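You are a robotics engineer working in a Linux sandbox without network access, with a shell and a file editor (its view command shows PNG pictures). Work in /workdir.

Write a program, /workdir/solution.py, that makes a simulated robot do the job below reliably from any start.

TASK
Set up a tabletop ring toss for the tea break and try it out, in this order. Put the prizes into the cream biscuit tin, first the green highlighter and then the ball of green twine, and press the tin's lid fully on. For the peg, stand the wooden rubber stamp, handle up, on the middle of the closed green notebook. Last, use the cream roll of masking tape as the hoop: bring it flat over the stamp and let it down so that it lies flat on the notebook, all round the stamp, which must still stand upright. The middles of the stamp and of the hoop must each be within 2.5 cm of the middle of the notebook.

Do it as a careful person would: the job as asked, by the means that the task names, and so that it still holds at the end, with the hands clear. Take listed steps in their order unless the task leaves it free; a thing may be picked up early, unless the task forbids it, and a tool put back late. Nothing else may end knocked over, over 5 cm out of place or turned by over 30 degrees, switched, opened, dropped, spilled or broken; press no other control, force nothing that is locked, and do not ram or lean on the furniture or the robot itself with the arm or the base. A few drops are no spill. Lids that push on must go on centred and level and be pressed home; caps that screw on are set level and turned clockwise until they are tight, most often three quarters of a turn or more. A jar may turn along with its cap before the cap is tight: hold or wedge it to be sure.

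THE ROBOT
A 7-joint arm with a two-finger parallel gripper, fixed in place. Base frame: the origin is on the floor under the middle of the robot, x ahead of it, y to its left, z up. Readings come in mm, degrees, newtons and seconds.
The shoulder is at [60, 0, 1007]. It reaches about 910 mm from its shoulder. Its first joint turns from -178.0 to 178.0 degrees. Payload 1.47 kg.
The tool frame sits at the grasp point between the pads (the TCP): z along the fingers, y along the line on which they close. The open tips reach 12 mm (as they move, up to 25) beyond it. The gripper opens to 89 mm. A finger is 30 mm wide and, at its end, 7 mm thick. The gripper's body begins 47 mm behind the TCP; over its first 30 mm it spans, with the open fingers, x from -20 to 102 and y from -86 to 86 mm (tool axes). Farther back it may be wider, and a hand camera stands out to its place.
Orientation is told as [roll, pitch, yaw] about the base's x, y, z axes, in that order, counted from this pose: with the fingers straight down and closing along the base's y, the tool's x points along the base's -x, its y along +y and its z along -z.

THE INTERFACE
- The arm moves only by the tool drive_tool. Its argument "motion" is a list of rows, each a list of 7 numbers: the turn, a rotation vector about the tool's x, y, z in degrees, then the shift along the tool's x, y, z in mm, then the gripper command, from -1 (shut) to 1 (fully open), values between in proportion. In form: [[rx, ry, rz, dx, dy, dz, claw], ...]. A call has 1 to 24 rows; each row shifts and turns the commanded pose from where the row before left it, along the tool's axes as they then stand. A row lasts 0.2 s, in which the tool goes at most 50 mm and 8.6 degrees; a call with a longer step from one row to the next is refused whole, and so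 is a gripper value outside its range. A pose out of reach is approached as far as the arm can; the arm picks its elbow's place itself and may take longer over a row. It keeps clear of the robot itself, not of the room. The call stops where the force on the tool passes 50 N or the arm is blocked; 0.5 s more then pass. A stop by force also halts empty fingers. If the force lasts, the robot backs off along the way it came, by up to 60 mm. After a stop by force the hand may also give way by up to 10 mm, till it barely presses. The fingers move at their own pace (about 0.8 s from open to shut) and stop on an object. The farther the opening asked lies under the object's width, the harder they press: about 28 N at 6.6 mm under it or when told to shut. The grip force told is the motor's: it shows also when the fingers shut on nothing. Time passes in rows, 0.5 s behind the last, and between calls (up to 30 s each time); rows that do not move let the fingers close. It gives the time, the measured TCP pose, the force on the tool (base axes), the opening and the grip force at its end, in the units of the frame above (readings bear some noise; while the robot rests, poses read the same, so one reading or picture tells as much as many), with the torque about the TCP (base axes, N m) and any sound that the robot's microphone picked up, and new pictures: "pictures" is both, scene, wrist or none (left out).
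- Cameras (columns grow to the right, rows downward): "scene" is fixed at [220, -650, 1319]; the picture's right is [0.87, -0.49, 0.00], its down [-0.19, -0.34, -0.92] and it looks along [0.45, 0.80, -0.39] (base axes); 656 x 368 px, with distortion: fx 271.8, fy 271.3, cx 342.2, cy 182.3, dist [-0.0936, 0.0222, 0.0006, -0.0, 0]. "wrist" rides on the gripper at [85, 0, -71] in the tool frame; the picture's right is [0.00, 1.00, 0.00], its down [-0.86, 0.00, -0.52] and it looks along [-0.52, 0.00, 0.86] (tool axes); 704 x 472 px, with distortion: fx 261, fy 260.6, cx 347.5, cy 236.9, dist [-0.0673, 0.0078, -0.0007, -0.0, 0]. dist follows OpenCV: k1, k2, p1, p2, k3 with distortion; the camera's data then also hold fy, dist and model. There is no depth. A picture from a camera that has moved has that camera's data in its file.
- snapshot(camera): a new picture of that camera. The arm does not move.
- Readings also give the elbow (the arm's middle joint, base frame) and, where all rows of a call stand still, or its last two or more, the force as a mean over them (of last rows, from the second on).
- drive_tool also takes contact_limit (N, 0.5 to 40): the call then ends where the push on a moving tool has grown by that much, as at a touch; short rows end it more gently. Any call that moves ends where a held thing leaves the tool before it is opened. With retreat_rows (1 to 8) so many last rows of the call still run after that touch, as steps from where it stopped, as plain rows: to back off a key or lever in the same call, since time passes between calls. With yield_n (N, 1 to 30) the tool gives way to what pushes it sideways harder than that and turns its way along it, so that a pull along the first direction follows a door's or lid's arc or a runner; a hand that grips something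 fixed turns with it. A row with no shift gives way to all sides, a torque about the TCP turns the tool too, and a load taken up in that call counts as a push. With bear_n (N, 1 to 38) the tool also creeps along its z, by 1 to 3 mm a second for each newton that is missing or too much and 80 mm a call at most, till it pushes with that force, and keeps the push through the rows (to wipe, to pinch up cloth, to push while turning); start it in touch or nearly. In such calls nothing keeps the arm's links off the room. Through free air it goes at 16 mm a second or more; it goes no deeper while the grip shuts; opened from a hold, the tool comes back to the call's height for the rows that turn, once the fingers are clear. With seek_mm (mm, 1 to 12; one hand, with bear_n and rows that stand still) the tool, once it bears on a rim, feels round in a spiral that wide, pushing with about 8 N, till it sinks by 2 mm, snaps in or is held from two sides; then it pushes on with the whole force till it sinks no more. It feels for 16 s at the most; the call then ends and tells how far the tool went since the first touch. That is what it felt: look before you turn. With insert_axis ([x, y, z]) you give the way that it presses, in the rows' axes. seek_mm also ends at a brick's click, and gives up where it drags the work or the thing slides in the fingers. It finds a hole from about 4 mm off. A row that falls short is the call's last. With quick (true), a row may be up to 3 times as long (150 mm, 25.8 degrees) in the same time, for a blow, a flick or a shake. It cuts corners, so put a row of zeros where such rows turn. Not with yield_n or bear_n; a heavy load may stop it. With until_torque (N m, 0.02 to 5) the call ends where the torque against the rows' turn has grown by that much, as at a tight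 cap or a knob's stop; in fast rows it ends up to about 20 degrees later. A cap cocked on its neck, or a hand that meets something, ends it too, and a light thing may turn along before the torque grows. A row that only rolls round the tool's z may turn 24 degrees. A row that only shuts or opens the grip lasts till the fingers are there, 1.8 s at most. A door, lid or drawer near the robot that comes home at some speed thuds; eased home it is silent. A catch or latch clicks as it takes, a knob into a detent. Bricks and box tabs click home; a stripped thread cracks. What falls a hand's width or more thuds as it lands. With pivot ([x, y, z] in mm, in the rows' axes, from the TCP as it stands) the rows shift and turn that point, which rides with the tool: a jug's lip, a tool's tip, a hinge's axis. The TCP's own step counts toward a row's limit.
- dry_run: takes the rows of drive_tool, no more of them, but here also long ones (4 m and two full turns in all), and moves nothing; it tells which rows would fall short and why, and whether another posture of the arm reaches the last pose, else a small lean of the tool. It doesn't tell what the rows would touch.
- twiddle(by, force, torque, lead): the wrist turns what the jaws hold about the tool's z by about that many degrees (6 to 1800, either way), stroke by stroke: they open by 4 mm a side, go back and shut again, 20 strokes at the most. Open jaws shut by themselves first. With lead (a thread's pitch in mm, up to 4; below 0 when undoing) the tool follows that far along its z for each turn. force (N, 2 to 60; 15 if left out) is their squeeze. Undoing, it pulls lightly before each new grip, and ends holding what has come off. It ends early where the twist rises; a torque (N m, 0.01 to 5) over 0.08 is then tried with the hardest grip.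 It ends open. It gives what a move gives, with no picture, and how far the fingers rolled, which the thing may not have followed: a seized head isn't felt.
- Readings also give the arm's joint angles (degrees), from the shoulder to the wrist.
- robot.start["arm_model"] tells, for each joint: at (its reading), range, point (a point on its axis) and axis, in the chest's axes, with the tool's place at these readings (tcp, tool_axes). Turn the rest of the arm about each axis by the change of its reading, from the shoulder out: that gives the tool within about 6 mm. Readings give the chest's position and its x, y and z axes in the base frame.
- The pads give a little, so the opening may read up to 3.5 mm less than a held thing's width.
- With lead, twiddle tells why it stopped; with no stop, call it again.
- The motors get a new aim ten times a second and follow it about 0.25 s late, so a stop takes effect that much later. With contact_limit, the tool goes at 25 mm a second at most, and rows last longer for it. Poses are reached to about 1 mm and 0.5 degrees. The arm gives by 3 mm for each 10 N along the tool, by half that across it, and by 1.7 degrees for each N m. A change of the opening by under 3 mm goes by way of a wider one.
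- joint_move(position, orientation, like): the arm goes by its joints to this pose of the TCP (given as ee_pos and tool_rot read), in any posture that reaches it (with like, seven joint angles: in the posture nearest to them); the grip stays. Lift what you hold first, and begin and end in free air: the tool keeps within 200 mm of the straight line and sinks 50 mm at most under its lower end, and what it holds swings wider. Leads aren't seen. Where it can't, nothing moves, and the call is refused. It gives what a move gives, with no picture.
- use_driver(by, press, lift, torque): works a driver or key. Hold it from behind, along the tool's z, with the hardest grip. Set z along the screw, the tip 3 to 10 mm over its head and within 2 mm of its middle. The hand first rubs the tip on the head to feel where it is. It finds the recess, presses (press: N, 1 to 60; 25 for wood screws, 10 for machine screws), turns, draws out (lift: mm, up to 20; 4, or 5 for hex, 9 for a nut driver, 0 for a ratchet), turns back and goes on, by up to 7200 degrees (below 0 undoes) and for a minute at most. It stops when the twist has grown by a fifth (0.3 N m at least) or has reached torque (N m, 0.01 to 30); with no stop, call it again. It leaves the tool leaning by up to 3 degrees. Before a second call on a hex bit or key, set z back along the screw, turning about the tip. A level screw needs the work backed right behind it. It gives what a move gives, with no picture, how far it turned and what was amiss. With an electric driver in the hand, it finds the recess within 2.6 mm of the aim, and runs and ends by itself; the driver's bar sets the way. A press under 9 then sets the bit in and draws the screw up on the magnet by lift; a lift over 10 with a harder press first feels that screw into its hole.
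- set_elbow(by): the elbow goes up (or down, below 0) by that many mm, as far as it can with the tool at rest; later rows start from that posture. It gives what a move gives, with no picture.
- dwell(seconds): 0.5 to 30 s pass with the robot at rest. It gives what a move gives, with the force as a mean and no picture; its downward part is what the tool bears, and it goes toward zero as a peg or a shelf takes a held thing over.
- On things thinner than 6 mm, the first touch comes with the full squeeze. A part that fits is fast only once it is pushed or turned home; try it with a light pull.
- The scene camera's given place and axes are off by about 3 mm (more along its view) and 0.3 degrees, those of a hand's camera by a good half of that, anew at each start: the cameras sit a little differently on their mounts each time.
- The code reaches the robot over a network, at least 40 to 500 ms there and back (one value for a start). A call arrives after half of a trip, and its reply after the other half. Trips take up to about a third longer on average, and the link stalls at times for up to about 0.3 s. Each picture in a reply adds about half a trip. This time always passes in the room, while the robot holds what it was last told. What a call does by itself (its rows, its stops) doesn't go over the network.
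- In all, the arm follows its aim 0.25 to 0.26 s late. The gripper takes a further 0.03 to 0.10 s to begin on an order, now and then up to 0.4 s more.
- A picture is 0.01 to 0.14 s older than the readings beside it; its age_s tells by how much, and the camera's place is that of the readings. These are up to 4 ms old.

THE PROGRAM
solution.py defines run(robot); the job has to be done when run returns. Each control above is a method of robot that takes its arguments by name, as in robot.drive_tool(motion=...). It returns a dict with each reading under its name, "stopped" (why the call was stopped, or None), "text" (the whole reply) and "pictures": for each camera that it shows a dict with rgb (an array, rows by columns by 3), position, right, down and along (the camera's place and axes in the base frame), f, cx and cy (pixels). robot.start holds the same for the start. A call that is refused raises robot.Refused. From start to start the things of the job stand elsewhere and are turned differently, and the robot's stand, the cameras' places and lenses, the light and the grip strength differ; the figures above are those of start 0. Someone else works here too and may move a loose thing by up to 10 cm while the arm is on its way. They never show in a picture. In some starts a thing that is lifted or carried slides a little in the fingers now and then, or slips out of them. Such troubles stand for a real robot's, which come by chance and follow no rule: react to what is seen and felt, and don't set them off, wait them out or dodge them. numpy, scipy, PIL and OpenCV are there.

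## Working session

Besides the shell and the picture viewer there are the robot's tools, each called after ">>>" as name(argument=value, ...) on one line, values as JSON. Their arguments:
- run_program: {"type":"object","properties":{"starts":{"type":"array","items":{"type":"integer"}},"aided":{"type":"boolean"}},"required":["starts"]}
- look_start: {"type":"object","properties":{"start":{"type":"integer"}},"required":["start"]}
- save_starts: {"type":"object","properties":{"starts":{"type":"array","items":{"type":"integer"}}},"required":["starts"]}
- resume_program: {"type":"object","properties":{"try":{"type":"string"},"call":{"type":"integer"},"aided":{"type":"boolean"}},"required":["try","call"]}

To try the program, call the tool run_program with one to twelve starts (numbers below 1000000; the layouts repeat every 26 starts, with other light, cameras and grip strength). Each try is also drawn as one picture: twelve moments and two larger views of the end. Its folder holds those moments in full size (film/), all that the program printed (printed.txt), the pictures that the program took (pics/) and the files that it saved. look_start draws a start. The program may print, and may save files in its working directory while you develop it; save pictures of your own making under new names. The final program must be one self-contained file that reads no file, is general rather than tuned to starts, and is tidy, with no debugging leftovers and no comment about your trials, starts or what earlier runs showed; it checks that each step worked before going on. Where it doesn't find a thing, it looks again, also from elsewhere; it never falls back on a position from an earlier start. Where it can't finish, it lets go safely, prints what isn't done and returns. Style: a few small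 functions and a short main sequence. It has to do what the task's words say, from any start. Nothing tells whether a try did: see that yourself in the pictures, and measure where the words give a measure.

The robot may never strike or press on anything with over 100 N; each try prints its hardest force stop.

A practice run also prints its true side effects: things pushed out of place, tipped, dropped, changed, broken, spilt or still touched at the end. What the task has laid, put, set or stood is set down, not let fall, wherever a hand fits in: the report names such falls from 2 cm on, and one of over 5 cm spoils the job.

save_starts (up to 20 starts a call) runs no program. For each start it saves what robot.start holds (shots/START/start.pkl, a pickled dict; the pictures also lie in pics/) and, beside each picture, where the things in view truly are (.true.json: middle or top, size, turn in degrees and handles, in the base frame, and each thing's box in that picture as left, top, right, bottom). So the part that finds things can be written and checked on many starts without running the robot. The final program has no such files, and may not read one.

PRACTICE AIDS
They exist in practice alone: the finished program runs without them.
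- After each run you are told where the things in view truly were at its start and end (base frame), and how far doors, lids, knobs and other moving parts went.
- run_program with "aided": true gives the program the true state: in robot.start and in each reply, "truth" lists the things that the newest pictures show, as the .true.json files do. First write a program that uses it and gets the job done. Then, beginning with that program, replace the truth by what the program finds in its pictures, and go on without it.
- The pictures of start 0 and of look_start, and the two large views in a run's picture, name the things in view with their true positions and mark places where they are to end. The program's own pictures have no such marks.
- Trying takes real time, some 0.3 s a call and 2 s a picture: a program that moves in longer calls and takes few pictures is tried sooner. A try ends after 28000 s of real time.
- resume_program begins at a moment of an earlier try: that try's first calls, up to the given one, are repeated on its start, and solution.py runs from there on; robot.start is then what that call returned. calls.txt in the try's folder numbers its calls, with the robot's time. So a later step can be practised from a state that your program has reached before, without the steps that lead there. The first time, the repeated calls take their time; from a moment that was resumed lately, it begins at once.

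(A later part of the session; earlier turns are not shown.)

>>> run_program(starts=[52,53,54,55,56,57,58,59,60])

```text
start 52: the program ran to its end; ended at 216 s after 136 calls; force stops 0; side effects: none; picture: runs/025_start52/film.png
truly, at the start (base frame, mm): highlighter middle [238.0, 385.0, 758.0], turned -172.0 degrees; biscuit tin middle [435.0, 517.0, 792.0], turned -123.0 degrees; ball of twine middle [360.0, 335.0, 785.0], turned -15.0 degrees; rubber stamp middle [720.0, 354.0, 789.0], turned -45.0 degrees; notebook middle [539.0, 303.0, 756.0], turned -48.0 degrees; masking tape middle [579.0, 59.0, 762.0], turned 112.0 degrees
truly, at the end (base frame, mm): biscuit tin middle [434.0, 519.0, 792.0], turned -123.0 degrees; rubber stamp middle [540.0, 299.0, 802.0], turned 0.0 degrees; notebook middle [539.0, 303.0, 756.0], turned -48.0 degrees; masking tape middle [541.0, 298.0, 775.0], turned 107.0 degrees; lid middle [434.0, 519.0, 838.0], turned -74.0 degrees; order card middle [742.0, 248.0, 750.0], turned -43.0 degrees; desk fan speed dial middle [710.0, 583.0, 797.0], turned to 0.0 degrees (shut 0.0, open 120.0); ink pad middle [851.0, 138.0, 757.0], turned -45.0 degrees; round sticker middle [879.0, 318.0, 751.0], turned -45.0 degrees; desk fan vanes middle [730.0, 604.0, 1015.0], turned to -0.0 degrees (shut 0.0, open 180.0)
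truly, parts that move: top green box blank left dust flap turns from 90 (shut) to 0 (open) degrees: 0 at the start, 0 to 0 on the way, 0 at the end; desk fan speed dial turns from 0 (shut) to 120 (open) degrees: 0 at the start, 0 to 0 on the way, 0 at the end; top green box blank tuck flap turns from 90 (shut) to 0 (open) degrees: -0.1 at the start, -0.1 to -0.1 on the way, -0.1 at the end; green box blank tuck flap turns from 90 (shut) to 0 (open) degrees: 0 at the start, 0 to 0 on the way, 0 at the end; desk fan vanes turns from 0 (shut) to 180 (open) degrees: -0 at the start, -0 to -0 on the way, -0 at the end; green box blank tuck flap turns from 90 (shut) to 0 (open) degrees: -0 at the start, -0 to -0 on the way, -0 at the end; top green box blank left back hook flap turns from 90 (shut) to 0 (open) degrees: -0 at the start, -0 to -0 on the way, -0 at the end; green box blank left back hook flap turns from 90 (shut) to 0 (open) degrees: -0 at the start, -0 to -0 on the way, -0 at the end
Mishap: the twine is no longer where it was
The ring toss is set up and tried out.

start 53: the program ran to its end; ended at 211 s after 139 calls; force stops 0; side effects: none; picture: runs/025_start53/film.png
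truly, at the start (base frame, mm): highlighter middle [198.0, 430.0, 758.0], turned -134.0 degrees; biscuit tin middle [464.0, 544.0, 792.0], turned -131.0 degrees; ball of twine middle [293.0, 309.0, 785.0], turned 154.0 degrees; rubber stamp middle [624.0, 449.0, 789.0], turned -45.0 degrees; notebook middle [477.0, 214.0, 756.0], turned -77.0 degrees; masking tape middle [730.0, 31.0, 762.0], turned 1.0 degrees
truly, at the end (base frame, mm): biscuit tin middle [385.0, 601.0, 792.0], turned -130.0 degrees; rubber stamp middle [475.0, 212.0, 802.0], turned -15.0 degrees; notebook middle [477.0, 214.0, 756.0], turned -77.0 degrees; masking tape middle [475.0, 212.0, 775.0], turned -17.0 degrees; order card middle [742.0, 248.0, 750.0], turned -43.0 degrees; lid middle [385.0, 601.0, 838.0], turned -60.0 degrees
truly, parts that move: top green box blank left dust flap turns from 90 (shut) to 0 (open) degrees: 0 at the start, 0 to 0 on the way, 0 at the end; desk fan speed dial turns from 0 (shut) to 120 (open) degrees: 0 at the start, 0 to 0 on the way, 0 at the end; desk fan vanes turns from 0 (shut) to 180 (open) degrees: -0 at the start, -0 to -0 on the way, -0 at the end; top green box blank tuck flap turns from 90 (shut) to 0 (open) degrees: -0.1 at the start, -0.1 to -0.1 on the way, -0.1 at the end; green box blank tuck flap turns from 90 (shut) to 0 (open) degrees: -0.1 at the start, -0.1 to -0.1 on the way, -0.1 at the end; green box blank tuck flap turns from 90 (shut) to 0 (open) degrees: 0 at the start, 0 to 0 on the way, 0 at the end; green box blank tuck flap turns from 90 (shut) to 0 (open) degrees: 0 at the start, 0 to 0 on the way, 0 at the end; top green box blank left back hook flap turns from 90 (shut) to 0 (open) degrees: -0 at the start, -0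 to -0 on the way, -0 at the end
The ring toss is set up and tried out.

start 54: the program ran to its end; ended at 302 s after 155 calls; force stops 0; side effects: none; picture: runs/025_start54/film.png
truly, at the start (base frame, mm): highlighter middle [187.0, 380.0, 758.0], turned 37.0 degrees; biscuit tin middle [422.0, 476.0, 792.0], turned -38.0 degrees; ball of twine middle [273.0, 366.0, 785.0], turned 45.0 degrees; rubber stamp middle [543.0, 361.0, 789.0], turned -45.0 degrees; notebook middle [463.0, 189.0, 756.0], turned -138.0 degrees; masking tape middle [668.0, -99.0, 762.0], turned -179.0 degrees
truly, at the end (base frame, mm): biscuit tin middle [422.0, 478.0, 792.0], turned -39.0 degrees; rubber stamp middle [461.0, 185.0, 802.0], turned -120.0 degrees; notebook middle [463.0, 189.0, 756.0], turned -138.0 degrees; masking tape middle [461.0, 185.0, 775.0], turned -111.0 degrees; lid middle [422.0, 478.0, 838.0], turned 102.0 degrees; order card middle [707.0, 212.0, 750.0], turned -43.0 degrees; ink pad middle [816.0, 102.0, 757.0], turned -45.0 degrees
truly, parts that move: desk fan speed dial turns from 0 (shut) to 120 (open) degrees: 0 at the start, 0 to 0 on the way, 0 at the end; top green box blank left dust flap turns from 90 (shut) to 0 (open) degrees: 0 at the start, 0 to 0 on the way, 0 at the end; desk fan vanes turns from 0 (shut) to 180 (open) degrees: -0 at the start, -0 to -0 on the way, -0 at the end; top green box blank tuck flap turns from 90 (shut) to 0 (open) degrees: -0.1 at the start, -0.1 to -0.1 on the way, -0.1 at the end; green box blank tuck flap turns from 90 (shut) to 0 (open) degrees: 0 at the start, 0 to 0 on the way, 0 at the end; green box blank tuck flap turns from 90 (shut) to 0 (open) degrees: -0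 at the start, -0 to -0 on the way, -0 at the end; top green box blank left back hook flap turns from 90 (shut) to 0 (open) degrees: -0 at the start, -0 to -0 on the way, -0 at the end; green box blank left back hook flap turns from 90 (shut) to 0 (open) degrees: -0 at the start, -0 to -0 on the way, -0 at the end
Mishap: stopped in row 1: the held thing left the tool; the commanded pose is now the measured one
The ring toss is set up and tried out.

start 55: the program ran to its end; ended at 242 s after 133 calls; force stops 0; side effects: none; picture: runs/025_start55/film.png
truly, at the start (base frame, mm): highlighter middle [240.0, 354.0, 758.0], turned 45.0 degrees; biscuit tin middle [420.0, 465.0, 792.0], turned -133.0 degrees; ball of twine middle [332.0, 271.0, 785.0], turned -41.0 degrees; rubber stamp middle [810.0, 273.0, 789.0], turned -45.0 degrees; notebook middle [472.0, 214.0, 756.0], turned -47.0 degrees; masking tape middle [642.0, -12.0, 762.0], turned -155.0 degrees
truly, at the end (base frame, mm): biscuit tin middle [420.0, 467.0, 792.0], turned -133.0 degrees; rubber stamp middle [475.0, 211.0, 802.0], turned 0.0 degrees; notebook middle [472.0, 214.0, 756.0], turned -47.0 degrees; masking tape middle [477.0, 211.0, 775.0], turned -157.0 degrees; lid middle [421.0, 468.0, 837.0], turned -99.0 degrees; order card middle [742.0, 177.0, 750.0], turned -43.0 degrees
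truly, parts that move: top green box blank left dust flap turns from 90 (shut) to 0 (open) degrees: 0 at the start, 0 to 0 on the way, 0 at the end; top green box blank tuck flap turns from 90 (shut) to 0 (open) degrees: -0.1 at the start, -0.1 to -0.1 on the way, -0.1 at the end; green box blank tuck flap turns from 90 (shut) to 0 (open) degrees: 0 at the start, 0 to 0 on the way, 0 at the end; desk fan speed dial turns from 0 (shut) to 120 (open) degrees: 0 at the start, 0 to 0 on the way, 0 at the end; green box blank tuck flap turns from 90 (shut) to 0 (open) degrees: -0 at the start, -0 to -0 on the way, -0 at the end; green box blank tuck flap turns from 90 (shut) to 0 (open) degrees: 0 at the start, 0 to 0 on the way, 0 at the end; top green box blank left back hook flap turns from 90 (shut) to 0 (open) degrees: -0 at the start, -0 to -0 on the way, -0 at the end; green box blank left back hook flap turns from 90 (shut) to 0 (open) degrees: -0 at the start, -0 to -0 on the way, -0 at the end
The ring toss is set up and tried out.

start 56: the program ran to its end; ended at 208 s after 116 calls; force stops 0; side effects: none; picture: runs/025_start56/film.png
truly, at the start (base frame, mm): highlighter middle [410.0, 355.0, 758.0], turned 28.0 degrees; biscuit tin middle [600.0, 290.0, 792.0], turned -90.0 degrees; ball of twine middle [342.0, 229.0, 785.0], turned 85.0 degrees; rubber stamp middle [750.0, -127.0, 789.0], turned -90.0 degrees; notebook middle [457.0, 21.0, 756.0], turned 13.0 degrees; masking tape middle [382.0, -298.0, 762.0], turned 159.0 degrees; lid middle [450.0, 510.0, 767.0], turned -90.0 degrees
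truly, at the end (base frame, mm): biscuit tin middle [601.0, 292.0, 792.0], turned -90.0 degrees; rubber stamp middle [460.0, 22.0, 802.0], turned -30.0 degrees; notebook middle [457.0, 21.0, 756.0], turned 13.0 degrees; masking tape middle [459.0, 23.0, 775.0], turned 172.0 degrees; order card middle [600.0, -150.0, 750.0], turned -88.0 degrees; lid middle [601.0, 292.0, 838.0], turned -121.0 degrees; ink pad middle [599.0, -305.0, 757.0], turned -90.0 degrees; desk fan speed dial middle [815.0, 110.0, 797.0], turned to 0.0 degrees (shut 0.0, open 120.0); round sticker middle [746.0, -197.0, 751.0], turned -90.0 degrees; ink pad lid middle [671.0, -305.0, 752.0], turned to 180.0 degrees (shut 0.0, open 180.0); desk fan vanes middle [843.0, 110.0, 1015.0], turned to -0.0 degrees (shut 0.0, open 180.0); round sticker middle [746.0, -235.0, 751.0], turned -90.0 degrees
truly, parts that move: desk fan vanes turns from 0 (shut) to 180 (open) degrees: -0 at the start, -0 to -0 on the way, -0 at the end; top green box blank left dust flap turns from 90 (shut) to 0 (open) degrees: 0 at the start, 0 to 0 on the way, 0 at the end; green box blank left dust flap turns from 90 (shut) to 0 (open) degrees: 0 at the start, 0 to 0 on the way, 0 at the end; desk fan speed dial turns from 0 (shut) to 120 (open) degrees: 0 at the start, 0 to 0 on the way, 0 at the end; top green box blank tuck flap turns from 90 (shut) to 0 (open) degrees: -0.1 at the start, -0.1 to -0.1 on the way, -0.1 at the end; green box blank tuck flap turns from 90 (shut) to 0 (open) degrees: 0 at the start, 0 to 0 on the way, 0 at the end; green box blank tuck flap turns from 90 (shut) to 0 (open) degrees: -0 at the start, -0 to -0 on the way, -0 at the end; top green box blank left back hook flap turns from 90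 (shut) to 0 (open) degrees: -0 at the start, -0 to -0 on the way, -0 at the end
The ring toss is set up and tried out.

start 57: the program ran to its end; ended at 279 s after 144 calls; force stops 0; side effects: none; picture: runs/025_start57/film.png
truly, at the start (base frame, mm): highlighter middle [272.0, 402.0, 758.0], turned 26.0 degrees; biscuit tin middle [431.0, 559.0, 792.0], turned -45.0 degrees; ball of twine middle [411.0, 356.0, 785.0], turned -50.0 degrees; rubber stamp middle [612.0, 358.0, 789.0], turned -45.0 degrees; notebook middle [600.0, 182.0, 756.0], turned 36.0 degrees; masking tape middle [740.0, 2.0, 762.0], turned 66.0 degrees
truly, at the end (base frame, mm): biscuit tin middle [431.0, 559.0, 792.0], turned -45.0 degrees; rubber stamp middle [601.0, 183.0, 802.0], turned -15.0 degrees; notebook middle [600.0, 182.0, 756.0], turned 36.0 degrees; masking tape middle [602.0, 184.0, 775.0], turned 48.0 degrees; order card middle [742.0, 248.0, 750.0], turned -43.0 degrees; ink pad middle [851.0, 138.0, 757.0], turned -45.0 degrees; ink pad lid middle [902.0, 188.0, 752.0], turned to 180.0 degrees (shut 0.0, open 180.0); round sticker middle [879.0, 318.0, 751.0], turned -45.0 degrees; lid middle [431.0, 559.0, 838.0], turned -74.0 degrees; round sticker middle [906.0, 291.0, 751.0], turned -45.0 degrees; backing card of the stickers middle [919.0, 304.0, 750.0], turned -45.0 degrees; round sticker middle [933.0, 264.0, 751.0], turned -45.0 degrees
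truly, parts that move: top green box blank left dust flap turns from 90 (shut) to 0 (open) degrees: 0 at the start, 0 to 0 on the way, 0 at the end; top green box blank tuck flap turns from 90 (shut) to 0 (open) degrees: -0.1 at the start, -0.1 to -0.1 on the way, -0.1 at the end; green box blank tuck flap turns from 90 (shut) to 0 (open) degrees: -0.1 at the start, -0.1 to -0.1 on the way, -0.1 at the end; green box blank tuck flap turns from 90 (shut) to 0 (open) degrees: 0 at the start, 0 to 0 on the way, 0 at the end; green box blank tuck flap turns from 90 (shut) to 0 (open) degrees: 0 at the start, 0 to 0 on the way, 0 at the end; desk fan speed dial turns from 0 (shut) to 120 (open) degrees: 0 at the start, 0 to 0 on the way, 0 at the end; top green box blank left back hook flap turns from 90 (shut) to 0 (open) degrees: -0 at the start, -0 to -0 on the way, -0 at the end; green box blank left back hook flap turns from 90 (shut) to 0 (open) degrees: -0 at the start, -0 to -0 on the way, -0 at the end
Mishap: the highlighter is no longer where it was
The ring toss is set up and tried out.

start 58: the program ran to its end; ended at 204 s after 134 calls; force stops 0; side effects: none; picture: runs/025_start58/film.png
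truly, at the start (base frame, mm): highlighter middle [347.0, 289.0, 758.0], turned -117.0 degrees; biscuit tin middle [425.0, 507.0, 792.0], turned -25.0 degrees; ball of twine middle [280.0, 365.0, 785.0], turned -112.0 degrees; rubber stamp middle [735.0, 282.0, 789.0], turned -45.0 degrees; notebook middle [503.0, 132.0, 756.0], turned 46.0 degrees; masking tape middle [684.0, 15.0, 762.0], turned 173.0 degrees
truly, at the end (base frame, mm): biscuit tin middle [424.0, 509.0, 792.0], turned -25.0 degrees; rubber stamp middle [503.0, 134.0, 802.0], turned -16.0 degrees; notebook middle [503.0, 132.0, 756.0], turned 46.0 degrees; masking tape middle [502.0, 134.0, 775.0], turned 155.0 degrees; order card middle [707.0, 212.0, 750.0], turned -43.0 degrees; lid middle [424.0, 509.0, 838.0], turned -138.0 degrees; ink pad middle [816.0, 102.0, 757.0], turned -45.0 degrees
truly, parts that move: top green box blank left dust flap turns from 90 (shut) to 0 (open) degrees: 0 at the start, 0 to 0 on the way, 0 at the end; desk fan speed dial turns from 0 (shut) to 120 (open) degrees: 0 at the start, 0 to 0 on the way, 0 at the end; desk fan vanes turns from 0 (shut) to 180 (open) degrees: -0 at the start, -0 to -0 on the way, -0 at the end; top green box blank tuck flap turns from 90 (shut) to 0 (open) degrees: -0.1 at the start, -0.1 to -0.1 on the way, -0.1 at the end; green box blank tuck flap turns from 90 (shut) to 0 (open) degrees: 0 at the start, 0 to 0 on the way, 0 at the end; green box blank tuck flap turns from 90 (shut) to 0 (open) degrees: -0 at the start, -0 to -0 on the way, -0 at the end; top green box blank left back hook flap turns from 90 (shut) to 0 (open) degrees: -0 at the start, -0 to -0 on the way, -0 at the end; green box blank left back hook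 flap turns from 90 (shut) to 0 (open) degrees: -0 at the start, -0 to -0 on the way, -0 at the end
The ring toss is set up and tried out.

start 59: the program ran to its end; ended at 207 s after 131 calls; force stops 0; side effects: none; picture: runs/025_start59/film.png
truly, at the start (base frame, mm): highlighter middle [235.0, 392.0, 758.0], turned 34.0 degrees; biscuit tin middle [428.0, 463.0, 792.0], turned -38.0 degrees; ball of twine middle [314.0, 289.0, 785.0], turned -159.0 degrees; rubber stamp middle [594.0, 519.0, 789.0], turned -45.0 degrees; notebook middle [491.0, 200.0, 756.0], turned 118.0 degrees; masking tape middle [741.0, -92.0, 762.0], turned -44.0 degrees; lid middle [169.0, 537.0, 767.0], turned -45.0 degrees
truly, at the end (base frame, mm): biscuit tin middle [428.0, 464.0, 792.0], turned -38.0 degrees; rubber stamp middle [490.0, 203.0, 802.0], turned -14.0 degrees; notebook middle [491.0, 200.0, 756.0], turned 118.0 degrees; masking tape middle [491.0, 204.0, 775.0], turned -50.0 degrees; lid middle [428.0, 464.0, 838.0], turned -110.0 degrees; order card middle [742.0, 177.0, 750.0], turned -43.0 degrees
truly, parts that move: top green box blank left dust flap turns from 90 (shut) to 0 (open) degrees: 0 at the start, 0 to 0 on the way, 0 at the end; top green box blank tuck flap turns from 90 (shut) to 0 (open) degrees: -0.1 at the start, -0.1 to -0.1 on the way, -0.1 at the end; green box blank tuck flap turns from 90 (shut) to 0 (open) degrees: -0.1 at the start, -0.1 to -0.1 on the way, -0.1 at the end; green box blank tuck flap turns from 90 (shut) to 0 (open) degrees: 0 at the start, 0 to 0 on the way, 0 at the end; desk fan speed dial turns from 0 (shut) to 120 (open) degrees: 0 at the start, 0 to 0 on the way, 0 at the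 end; green box blank tuck flap turns from 90 (shut) to 0 (open) degrees: -0 at the start, -0 to -0 on the way, -0 at the end; green box blank tuck flap turns from 90 (shut) to 0 (open) degrees: 0 at the start, 0 to 0 on the way, 0 at the end; top green box blank left back hook flap turns from 90 (shut) to 0 (open) degrees: -0 at the start, -0 to -0 on the way, -0 at the end
The ring toss is set up and tried out.

start 60: the program ran to its end; ended at 262 s after 172 calls; force stops 0; side effects: none; picture: runs/025_start60/film.png
truly, at the start (base frame, mm): highlighter middle [194.0, 322.0, 758.0], turned 139.0 degrees; biscuit tin middle [396.0, 523.0, 792.0], turned -45.0 degrees; ball of twine middle [301.0, 367.0, 785.0], turned 42.0 degrees; rubber stamp middle [641.0, 395.0, 789.0], turned -45.0 degrees; notebook middle [441.0, 262.0, 756.0], turned -38.0 degrees; masking tape middle [658.0, -50.0, 762.0], turned 139.0 degrees; desk fan vanes middle [695.0, 568.0, 1015.0], turned to -0.0 degrees (shut 0.0, open 180.0); desk fan speed dial middle [675.0, 548.0, 797.0], turned to 0.0 degrees (shut 0.0, open 120.0)
truly, at the end (base frame, mm): biscuit tin middle [396.0, 522.0, 792.0], turned -45.0 degrees; rubber stamp middle [441.0, 260.0, 802.0], turned -2.0 degrees; notebook middle [441.0, 262.0, 756.0], turned -38.0 degrees; masking tape middle [440.0, 261.0, 775.0], turned 148.0 degrees; lid middle [396.0, 522.0, 838.0], turned -134.0 degrees; order card middle [707.0, 212.0, 750.0], turned -43.0 degrees; desk fan speed dial middle [675.0, 548.0, 797.0], turned to 0.0 degrees (shut 0.0, open 120.0)
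truly, parts that move: desk fan vanes turns from 0 (shut) to 180 (open) degrees: -0 at the start, -0 to -0 on the way, -0 at the end; desk fan speed dial turns from 0 (shut) to 120 (open) degrees: 0 at the start, 0 to 0 on the way, 0 at the end; top green box blank left dust flap turns from 90 (shut) to 0 (open) degrees: 0 at the start, 0 to 0 on the way, 0 at the end; top green box blank tuck flap turns from 90 (shut) to 0 (open) degrees: -0.1 at the start, -0.1 to -0.1 on the way, -0.1 at the end; green box blank tuck flap turns from 90 (shut) to 0 (open) degrees: 0 at the start, 0 to 0 on the way, 0 at the end; green box blank tuck flap turns from 90 (shut) to 0 (open) degrees: 0 at the start, 0 to 0 on the way, 0 at the end; green box blank tuck flap turns from 90 (shut) to 0 (open) degrees: -0 at the start, -0 to -0 on the way, -0 at the end; top green box blank left back hook flap turns from 90 (shut) to 0 (open) degrees: -0 at the start, -0 to -0 on the way, -0 at the end
Mishap: the twine is no longer where it was
Mishap: stopped in row 4: the held thing left the tool; the commanded pose is now the measured one
The ring toss is set up and tried out.
```

```bash
cd /workdir && cat build.sh && wc -l src/*.py && cat src/a_geometry.py src/b_vision.py
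```

```text
#!/bin/bash
# build.sh [final | 'python config for the drop test']
cd /workdir; cat src/[a-f]_*.py > clean.py
if [ "$1" = final ]; then cp clean.py solution.py
elif [ -n "$1" ]; then (cat clean.py src/z_debug.py; echo "SEED, POWER, PHASES = 0, 1, [0.2, 0.45, 0.25, 0.1]"; echo "$1"; cat src/z_drop.py) > solution.py
else cat clean.py src/z_debug.py > solution.py; fi
python3 -c "import ast;ast.parse(open('solution.py').read())"; wc -l clean.py
  159 src/a_geometry.py
  255 src/b_vision.py
  110 src/c_arm.py
  139 src/d_plans.py
  251 src/e_bench.py
  109 src/f_steps.py
   45 src/z_debug.py
   41 src/z_drop.py
 1109 total
"""Tabletop ring toss: prizes into the tin, lid on, stamp on the notebook, tape round the stamp.

Things are found by fitting their known outlines to pictures of the wrist camera.
Lengths are in mm and angles in degrees, in the base frame unless said otherwise.
"""
import re
from collections import namedtuple
from contextlib import suppress
from itertools import product

import cv2
import numpy as np
from scipy.signal import fftconvolve
from scipy.spatial.transform import Rotation

TABLE = 750.0
SHOULDER = np.array([60.0, 0.0, 1007.0])
UP = np.array([0.0, 0.0, 1.0])
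TOOL_ZERO = np.diag([-1.0, 1.0, -1.0])
CAMERA = np.array([85.0, 0.0, -71.0])
FULL_OPENING = 89.0
TIN_RIM, TIN_FLOOR, LID_SKIRT, NOTEBOOK_TOP = 85.0, 4.0, 14.0, 13.0


# ---------------------------------------------------------------- geometry

class Pose(namedtuple("Pose", "p R")):
    """A place and three axes; a @ b is the pose b, given in the frame a."""

    def __matmul__(self, other):
        return Pose(self.p + self.R @ other.p, self.R @ other.R)

    def inverse(self):
        return Pose(-self.R.T @ self.p, self.R.T)

    def apply(self, points):
        return np.asarray(points, float) @ self.R.T + self.p

    def shifted(self, by):
        return Pose(self.p + by, self.R)


def turn(vector):
    return cv2.Rodrigues(np.radians(vector))[0]


def turn_between(a, b):
    """The rotation vector, in the axes a, that takes them to the axes b."""
    return Rotation.from_matrix(a.T @ b).as_rotvec(degrees=True)


def level(heading):
    return turn(UP * heading)[:, 0]


def heading_of(vector):
    return np.degrees(np.arctan2(vector[1], vector[0]))


def bearing(point):
    return heading_of(point - SHOULDER)


def apart(a, b):
    """Distance seen from above."""
    return np.hypot(a[0] - b[0], a[1] - b[1])


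def at_height(point, z):
    return np.array([point[0], point[1], z])


def tilt(pose):
    return np.degrees(np.arccos(np.clip(pose.R[2, 2], -1, 1)))


def alike(a, b, distance, angle):
    return np.linalg.norm(a.p - b.p) < distance and np.linalg.norm(turn_between(a.R, b.R)) < angle


def wrap(angle, period=360.0):
    return (angle + period / 2) % period - period / 2


def attitude(heading, lean):
    """Tool axes with the camera toward the heading and the fingers leaning that way."""
    return turn(UP * heading) @ turn([0, -lean, 0]) @ np.diag([1.0, -1.0, -1.0])


def tool_heading(axes):
    return heading_of(axes[:, 1]) + 90


def lathe(*profile):
    """Points on the circles (height, radius) about the z axis."""
    a = np.linspace(0, 2 * np.pi, 60, endpoint=False)
    return np.vstack([np.column_stack([r * np.cos(a), r * np.sin(a), 0 * a + z]) for z, r in profile])


def block(x, y, z, gap=1000.0):
    """A grid of points that fills the box with these three ranges."""
    return np.array(list(product(*(np.linspace(a, b, int((b - a) / gap) + 2) for a, b in (x, y, z)))))


def tip_reach(opening):
    """How far the fingertips stand beyond the TCP."""
    return np.sqrt(55.0**2 - (opening / 2 - 9) ** 2) - 30.0


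def finger_boxes(opening):
    """Boxes round the two fingers and their links, in the tool frame."""
    y, z = opening / 2, tip_reach(opening)
    boxes = [((-15, 15), (y, y + 8), (z - 20, z)), ((-15, 15), (y, y + 14), (z - 38, z - 20)),
             ((-13, 13), (y + 4, y + 24), (z - 50, z - 38)), ((-13, 13), (y + 8, y + 36), (z - 70, z - 50)),
             ((-8, 8), (35, 53 + 0.75 * y), (-70, -43))]
    return boxes + [(bx, (-by[1], -by[0]), bz) for bx, by, bz in boxes]


# Palm, wrist, connector and camera, in the tool frame.
HAND_BOXES = [((-20, 20), (-52, 52), (-80, -47)), ((-40, 40), (-52, 52), (-280, -80)),
              ((-65, -30), (-25, 25), (-135, -85)), ((70, 104), (-17, 17), (-95, -58))]
HAND_CORNERS = np.vstack([block(*box) for box in HAND_BOXES])


# ---------------------------------------------------------------- the things

# Each thing's origin is the middle of its foot when it stands as it should.
# parts: convex point sets whose outline is fitted; slack: how far the real outline may stray from theirs;
# colour: the map that shows it (None: plain edges); skin: points that must look cream;
# yaws: turns to be tried; rests: the ways it can lie.
Kind = namedtuple("Kind", "parts slack colour skin yaws rests")
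UPRIGHT = (np.eye(3),)
KINDS = {
    "highlighter": Kind([lathe(*product(range(-57, 58, 19), [8.5]))[:, ::-1] + [0, 0, 8.5]], 1.5, "green", None,
                        range(0, 180, 12), UPRIGHT),
    "twine": Kind([lathe((0, 28), (3, 33), (10, 36), (22, 37), (48, 37), (60, 36.5), (67, 34), (70, 29))], 2.5, "green", None,
                  range(0, 180, 45), UPRIGHT + (turn([90, 0, 0]),)),
    "notebook": Kind([block((-76, 76), (-105, 105), (13, 13), gap=30)], 1.5, "green", None, range(0, 180, 10), UPRIGHT),
    "stamp": Kind([lathe((36, 6.8), (46, 10.5), (52, 13.2), (57, 15), (61, 15.4), (66, 14.7), (70, 12.8), (76, 5), (78, 0)),
                   lathe((18, 8), (36, 6.8)),
                   np.vstack([block((-30, 30), (-14, 14), (6, 18), gap=12), block((-28, 28), (-12, 12), (1, 2))])],
                  1.2, "brown", None, range(0, 360, 30), UPRIGHT + (turn([90, 0, 0]), turn([0, 109, 0]))),
    "tin": Kind([lathe((TIN_RIM, 97.5)), lathe((2, 97))], 0.8, None, None, [0], UPRIGHT),
    "lid": Kind([lathe((LID_SKIRT, 100.5), (0, 100.5))], 0.8, None, lathe((15, 45), (15, 85)), [0], UPRIGHT),
    "tape": Kind([lathe((25, 56)), lathe((25, 40.5))], 1.2, None, lathe((25, 45), (25, 52)), [0], UPRIGHT),
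}


def body(name):
    return np.vstack(KINDS[name].parts)


def toppled(axes):
    return axes[2, 2] < 0.4


def foot_height(kind, rest):
    """How far the thing's origin is above the floor on which it lies in this way."""
    return -(np.vstack(kind.parts) @ rest[2]).min() if toppled(rest) else 0.0


# ---------------------------------------------------------------- vision

def ramp(value, low, high):
    return np.clip((value - low) / (high - low), 0, 1)


def white_balance(picture):
    """Channel gains that make the gripper's white body, at the foot of the wrist picture, grey."""
    rows, columns = picture["rgb"].shape[:2]
    white = np.median(picture["rgb"][-rows // 20:, columns * 2 // 5:columns * 3 // 5].reshape(-1, 3), axis=0)
    return white.mean() / white


class View:
    """A wrist picture with its colour maps. Pixel positions are those of a lens without distortion."""

    def __init__(self, picture, gains, tool, opening):
        self.eye = Pose(np.array(picture["position"]), np.column_stack([picture[k] for k in ("right", "down", "along")]))
        self.lens = picture
        self.rgb = cv2.GaussianBlur(np.float32(picture["rgb"] * gains / 255), (0, 0), 0.6)
        hue, saturation, value = cv2.split(cv2.cvtColor(self.rgb, cv2.COLOR_RGB2HSV))
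        lit = ramp(value * saturation, 0.015, 0.04)
        self.maps = {
            "green": ramp(abs(hue - 122), 26, 18) * ramp(saturation, 0.08, 0.3) * lit,
            "brown": ramp(abs(wrap(hue - 24)), 37, 31) * ramp(saturation, 0.2, 0.45) * ramp(saturation, 0.8, 0.7) * lit,
            "cream": np.maximum(ramp(abs(hue - 50), 28, 18) * ramp(abs(saturation - 0.16), 0.13, 0.09) * ramp(value, 0.2, 0.3),
                                picture["rgb"].max(axis=2) > 245).astype(np.float32),
        }
        self.free = np.ones(hue.shape, np.float32)
        for box in finger_boxes(opening) + HAND_BOXES[:1]:
            self.hide(tool.apply(block(*box, gap=15)))

    def project(self, points):
        q = (points - self.eye.p) @ self.eye.R
        return self.lens["f"] * q[..., :2] / np.maximum(q[..., 2:], 1.0)

    def pixels(self, uv):
        x, y = np.moveaxis(np.clip(uv / self.lens["f"], -2, 2), -1, 0)
        k1, k2, p1, p2, k3 = self.lens["dist"]
        r = x * x + y * y
        g = 1 + r * (k1 + r * (k2 + r * k3))
        return np.stack([self.lens["cx"] + self.lens["f"] * (x * g + 2 * p1 * x * y + p2 * (r + 2 * x * x)),
                         self.lens["cy"] + self.lens["fy"] * (y * g + 2 * p2 * x * y + p1 * (r + 2 * y * y))], -1)

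    def sample(self, image, uv):
        at = np.float32(self.pixels(uv))
        return cv2.remap(image, at if at.ndim == 3 else at[None], None, cv2.INTER_LINEAR)

    def hide(self, points):
        """Leave out the part of the picture that this convex body covers."""
        hull = cv2.convexHull(np.int32(self.pixels(self.project(points)).round()))
        cv2.fillConvexPoly(self.free, hull, 0)
        cv2.polylines(self.free, [hull], True, 0, 3)

    def from_above(self, image, grid):
        """The image laid out on a grid of points, and where that is in sight."""
        uv = self.project(grid)
        return self.sample(image, uv), np.float32(self.sample(self.free, uv) > 0.99)


def outline(view, kind, pose):
    """Points of the thing's outline in its own frame, with their outward normals in the picture."""
    rims, sides = [], []
    for part in kind.parts:
        uv = view.project(pose.apply(part))
        order = cv2.convexHull(np.float32(uv), returnPoints=False)[:, 0]
        order = np.append(order, order[0])
        steps = np.diff(uv[order], axis=0)
        lengths = np.linalg.norm(steps, axis=1) + 1e-9
        normals = steps[:, ::-1] * [1, -1] / lengths[:, None]
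        run = np.append(0, np.cumsum(lengths))
        at = np.arange(0.5, run[-1], max(2.0, run[-1] / 120))
        points = np.column_stack([np.interp(at, run, column) for column in part[order].T])
        rims.append((points, normals[np.searchsorted(run, at) - 1]))
        sides.append((normals, np.sum(normals * uv[order[:-1]], axis=1)))
    shown = []
    for i, (points, normals) in enumerate(rims):
        uv, keep = view.project(pose.apply(points)), np.ones(len(points), bool)
        for j, (faces, offsets) in enumerate(sides):
            if kind.colour and j != i:
                keep &= (uv @ faces.T - offsets).max(axis=1) > 1.0
        shown.append(np.hstack([points, normals])[keep])
    return np.hsplit(np.vstack(shown), [3])


def edges(view, kind, uv, normals, reach):
    """For each outline point: the offset of the likeliest edge along its normal, its strength, and if it is in sight."""
    offsets = np.linspace(-reach, reach, 2 * int(2 * reach) + 1)
    line = uv[:, None] + offsets[:, None] * normals[:, None]
    inner, outer = line - normals[:, None], line + normals[:, None]
    if kind.colour:
        image = view.maps[kind.colour]
        step = np.maximum(view.sample(image, inner) - view.sample(image, outer), 0)
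        strength = step / (step + 0.25)
    else:
        step = np.linalg.norm(view.sample(view.rgb, inner) - view.sample(view.rgb, outer), axis=2)
        strength = step / (step + 0.04)
    if kind.skin is not None:
        beside = [view.sample(view.maps["cream"], line + side * normals[:, None]) for side in (-2.5, 2.5)]
        strength *= 0.4 + 0.6 * np.maximum(*beside)
    clear = np.minimum(view.sample(view.free, inner), view.sample(view.free, outer)) > 0.99
    peak = (step >= np.roll(step, 1, 1)) & (step >= np.roll(step, -1, 1)) & clear
    peak[:, [0, -1]] = False
    strength = strength * peak
    best = np.argmax(strength * np.exp(-0.5 * (offsets / reach) ** 2), axis=1)
    return offsets[best], strength[np.arange(len(uv)), best], clear[:, len(offsets) // 2]


# score: how well the picture bears the pose out, from 0 to 1; share: how much of the outline is in sight.
Sighting = namedtuple("Sighting", "pose score share")
FLAT, PROPPED = (30, 30, 2, 0.01, 0.01, 30), (30, 30, 8, 8, 8, 0.01)


def bleed(kind, points, scale):
    """The pixels by which blur may shift each outline point: it swells coloured patches and the tape's thin core."""
    return np.ones(len(points)) if kind.colour else 3 * scale * (np.hypot(points[:, 0], points[:, 1]) < 45)


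def judge(view, kind, pose):
    points, normals = outline(view, kind, pose)
    if len(points) < 8:
        return Sighting(pose, 0.0, 0.0)
    scale = view.lens["f"] / np.linalg.norm(pose.p - view.eye.p)
    uv, slack = view.project(pose.apply(points)), 1.0 + kind.slack * scale
    offset, strength, clear = edges(view, kind, uv, normals, slack + 2)
    if clear.sum() < 8:
        return Sighting(pose, 0.0, 0.0)
    give = bleed(kind, points, scale) * clear
    offset -= give * np.clip(give @ offset / (give @ give + 1e-6), -1, 1)
    score = np.mean(((abs(offset) <= slack) * ramp(strength, 0.2, 0.45))[clear])
    if kind.skin is not None:
        skin = view.project(pose.apply(kind.skin))
        free = view.sample(view.free, skin)
        score *= ramp(np.sum(view.sample(view.maps["cream"], skin) * free) / max(free.sum(), 1.0), 0.2, 0.6)
    return Sighting(pose, float(score), float(clear.mean()))


def fit(view, kind, start, leeway=FLAT, frame=None, reach=10.0):
    """Draw the outline onto the picture's edges. Leeway: the likely shifts along and turns about the frame's axes."""
    frame = frame or Pose(start.p, np.eye(3))
    scale = view.lens["f"] / np.linalg.norm(start.p - view.eye.p)

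    def varied(x):
        return frame @ Pose(x[:3] * leeway[:3], turn(x[3:6] * leeway[3:])) @ frame.inverse() @ start

    x = np.zeros(7)
    for narrowing in (1, 1, 0.7, 0.5, 0.3, 0.2):
        width = max(3.5, reach * scale * narrowing)
        points, normals = outline(view, kind, varied(x))
        if len(points) < 8:
            break
        uv = view.project(varied(x).apply(points))
        offset, strength, _ = edges(view, kind, uv, normals, width)
        slopes = [np.sum((view.project(varied(x + d).apply(points)) - uv) * normals, axis=1) / 1e-3 for d in np.eye(7)[:6] * 1e-3]
        slopes = np.column_stack(slopes + [bleed(kind, points, scale) / 2])
        offset -= slopes[:, 6] * x[6]
        change = np.zeros(7)
        for spread in (1.5, 0.8, 0.4, 0.3):
            weight = 0.3 * strength**2 / (1 + ((offset - slopes @ change) / (spread * width)) ** 2) ** 2
            change = np.linalg.solve(slopes.T * weight @ slopes + np.eye(7), slopes.T * weight @ offset - x)
        x += change
    return judge(view, kind, varied(x))


def fit_lying(view, kind, start):
    """Fit a thing that lies as at the start; a wide one may also prove to be propped up on something."""
    if kind.skin is not None and tilt(start) > 3:
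        return fit(view, kind, start, PROPPED)
    flat = fit(view, kind, start)
    if kind.skin is not None and flat.score < 0.85:
        propped = fit(view, kind, start, PROPPED)
        if propped.score > flat.score + 0.15 and tilt(propped.pose) > 3:
            return propped
    return flat._replace(pose=Pose(at_height(flat.pose.p, start.p[2]), flat.pose.R))


def fit_held(view, kind, tool, hold, swing):
    """Fit a thing in the fingers, which may have slid, or swung between the pads by about that many degrees."""
    best = Sighting(tool @ hold, 0.0, 0.0)
    for pitch, reach in ((0, 6), (0, 14), (2, 14), (-2, 14), (4, 14), (-4, 14)):
        start = tool @ Pose(np.zeros(3), turn([0, pitch * swing, 0])) @ hold
        seen = fit(view, kind, start, (6, 3, 6, swing / 5, swing, swing / 5), tool, reach)
        if seen.score > best.score + 0.05:
            best = seen
        if best.score > 0.9:
            break
    return best


def support(views, kind, pose):
    """The pose's score over all the views that show it, a little less if they show little of it."""
    seen = [fit(view, kind, pose, (4, 4, 2, 0.01, 0.01, 5), reach=6) for view in views]
    return sum(each.share**2 * each.score for each in seen) / (0.08 + sum(each.share**2 for each in seen))


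def ring_scores(image, free, radius):
    """How well a circle of this radius, in cells, follows edges when centred on each cell."""
    dx, dy = (cv2.Sobel(image, cv2.CV_32F, *order) / 4 for order in ((1, 0), (0, 1)))
    gradient = dx + 1j * dy
    edge = np.sum(gradient**2, axis=2) * cv2.erode(free, None) / (np.sum(abs(gradient) ** 2, axis=2) + 0.04**2)
    y, x = np.mgrid[-30:31, -30:31]
    ring = ramp(abs(np.hypot(x, y) - radius), 1.2, 0.3)
    return fftconvolve(edge, ring / ring.sum() * np.exp(-2j * np.arctan2(y, x)), "same").real


def patch_scores(image, footprint):
    """How much more a colour fills the footprint, in cells, than its margin when centred on each cell."""
    half = int(max(abs(part).max() for part in footprint)) + 6
    inside = np.zeros((2 * half + 1,) * 2, np.float32)
    for part in footprint:
        cv2.fillConvexPoly(inside, cv2.convexHull(np.int32(half + 0.5 - part)), 1)
    margin = cv2.dilate(inside, cv2.getStructuringElement(cv2.MORPH_ELLIPSE, (9, 9))) - cv2.dilate(inside, None)
    return fftconvolve(image, inside / inside.sum() - margin / margin.sum(), "same")


def guesses(view, kind, rest, floor, radius, count=4, cell=4.0):
    """Rough poses, within the radius of the camera, of a thing that lies on the floor in the way rest."""
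    key = (kind.parts[0] @ rest.T).mean(axis=0)
    y, x = np.mgrid[-radius - 120:radius + 120:cell, -radius - 120:radius + 120:cell]
    grid = np.dstack([x, y, 0 * x]) + at_height(view.eye.p, floor + foot_height(kind, rest) + key[2])
    image, free = view.from_above(view.maps[kind.colour] if kind.colour else view.rgb, grid)
    yaws = np.array(kind.yaws)
    round_top = not toppled(rest) and np.isclose(*np.ptp(kind.parts[0][:, :2], axis=0))
    if kind.colour is None:
        scores = [ring_scores(image, free, kind.parts[0][0, 0] / cell)]
    else:
        parts = [(part @ rest.T - key) / cell for part in kind.parts[:1 if round_top else None]]
        scores = [patch_scores(np.where(free, image, 0.25), [(part @ turn(UP * yaw).T)[:, :2] for part in parts])
                  for yaw in yaws[:1 if round_top else None]]
    best = np.max(scores, axis=0) * (np.hypot(x, y) <= radius)
    for _ in range(count):
        at = np.unravel_index(np.argmax(best), best.shape)
        if best[at] < 0.2:
            return
        best[np.hypot(x - x[at], y - y[at]) < 25] = 0
        likeliest = yaws[np.argsort([score[at] for score in scores])[-2:]]
        for yaw in yaws[yaws < 180][::2] if round_top and len(kind.parts) > 1 else likeliest:
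            yield Pose(grid[at] - turn(UP * yaw) @ key, turn(UP * yaw) @ rest)


def propped_guesses(view, kind, floor, radius, count=12):
    """Rough poses, within the radius of the camera, of a cream disc or ring that has only one edge on the floor."""
    rim, found = kind.parts[0][:60:4], []
    size = rim[0, 0]
    y, x = np.mgrid[-radius:radius:size / 10, -radius:radius:size / 10]
    for slope, heading in product((12, 24, 36, 48), range(0, 360, 30)):
        rest = turn(level(heading) * slope)
        grid = np.dstack([x, y, 0 * x]) + at_height(view.eye.p, floor + size * np.sin(np.radians(slope)))
        inside, outside = (sum(view.sample(view.maps["cream"], view.project(grid + point))
                               for point in rim * [scale, scale, 1] @ rest.T) for scale in (0.88, 1.15))
        at = np.unravel_index(np.argmax(inside - outside), x.shape)
        found.append(((inside - outside)[at], Pose(grid[at], rest)))
    return [pose for _, pose in sorted(found, key=lambda item: -item[0])[:count]]
```

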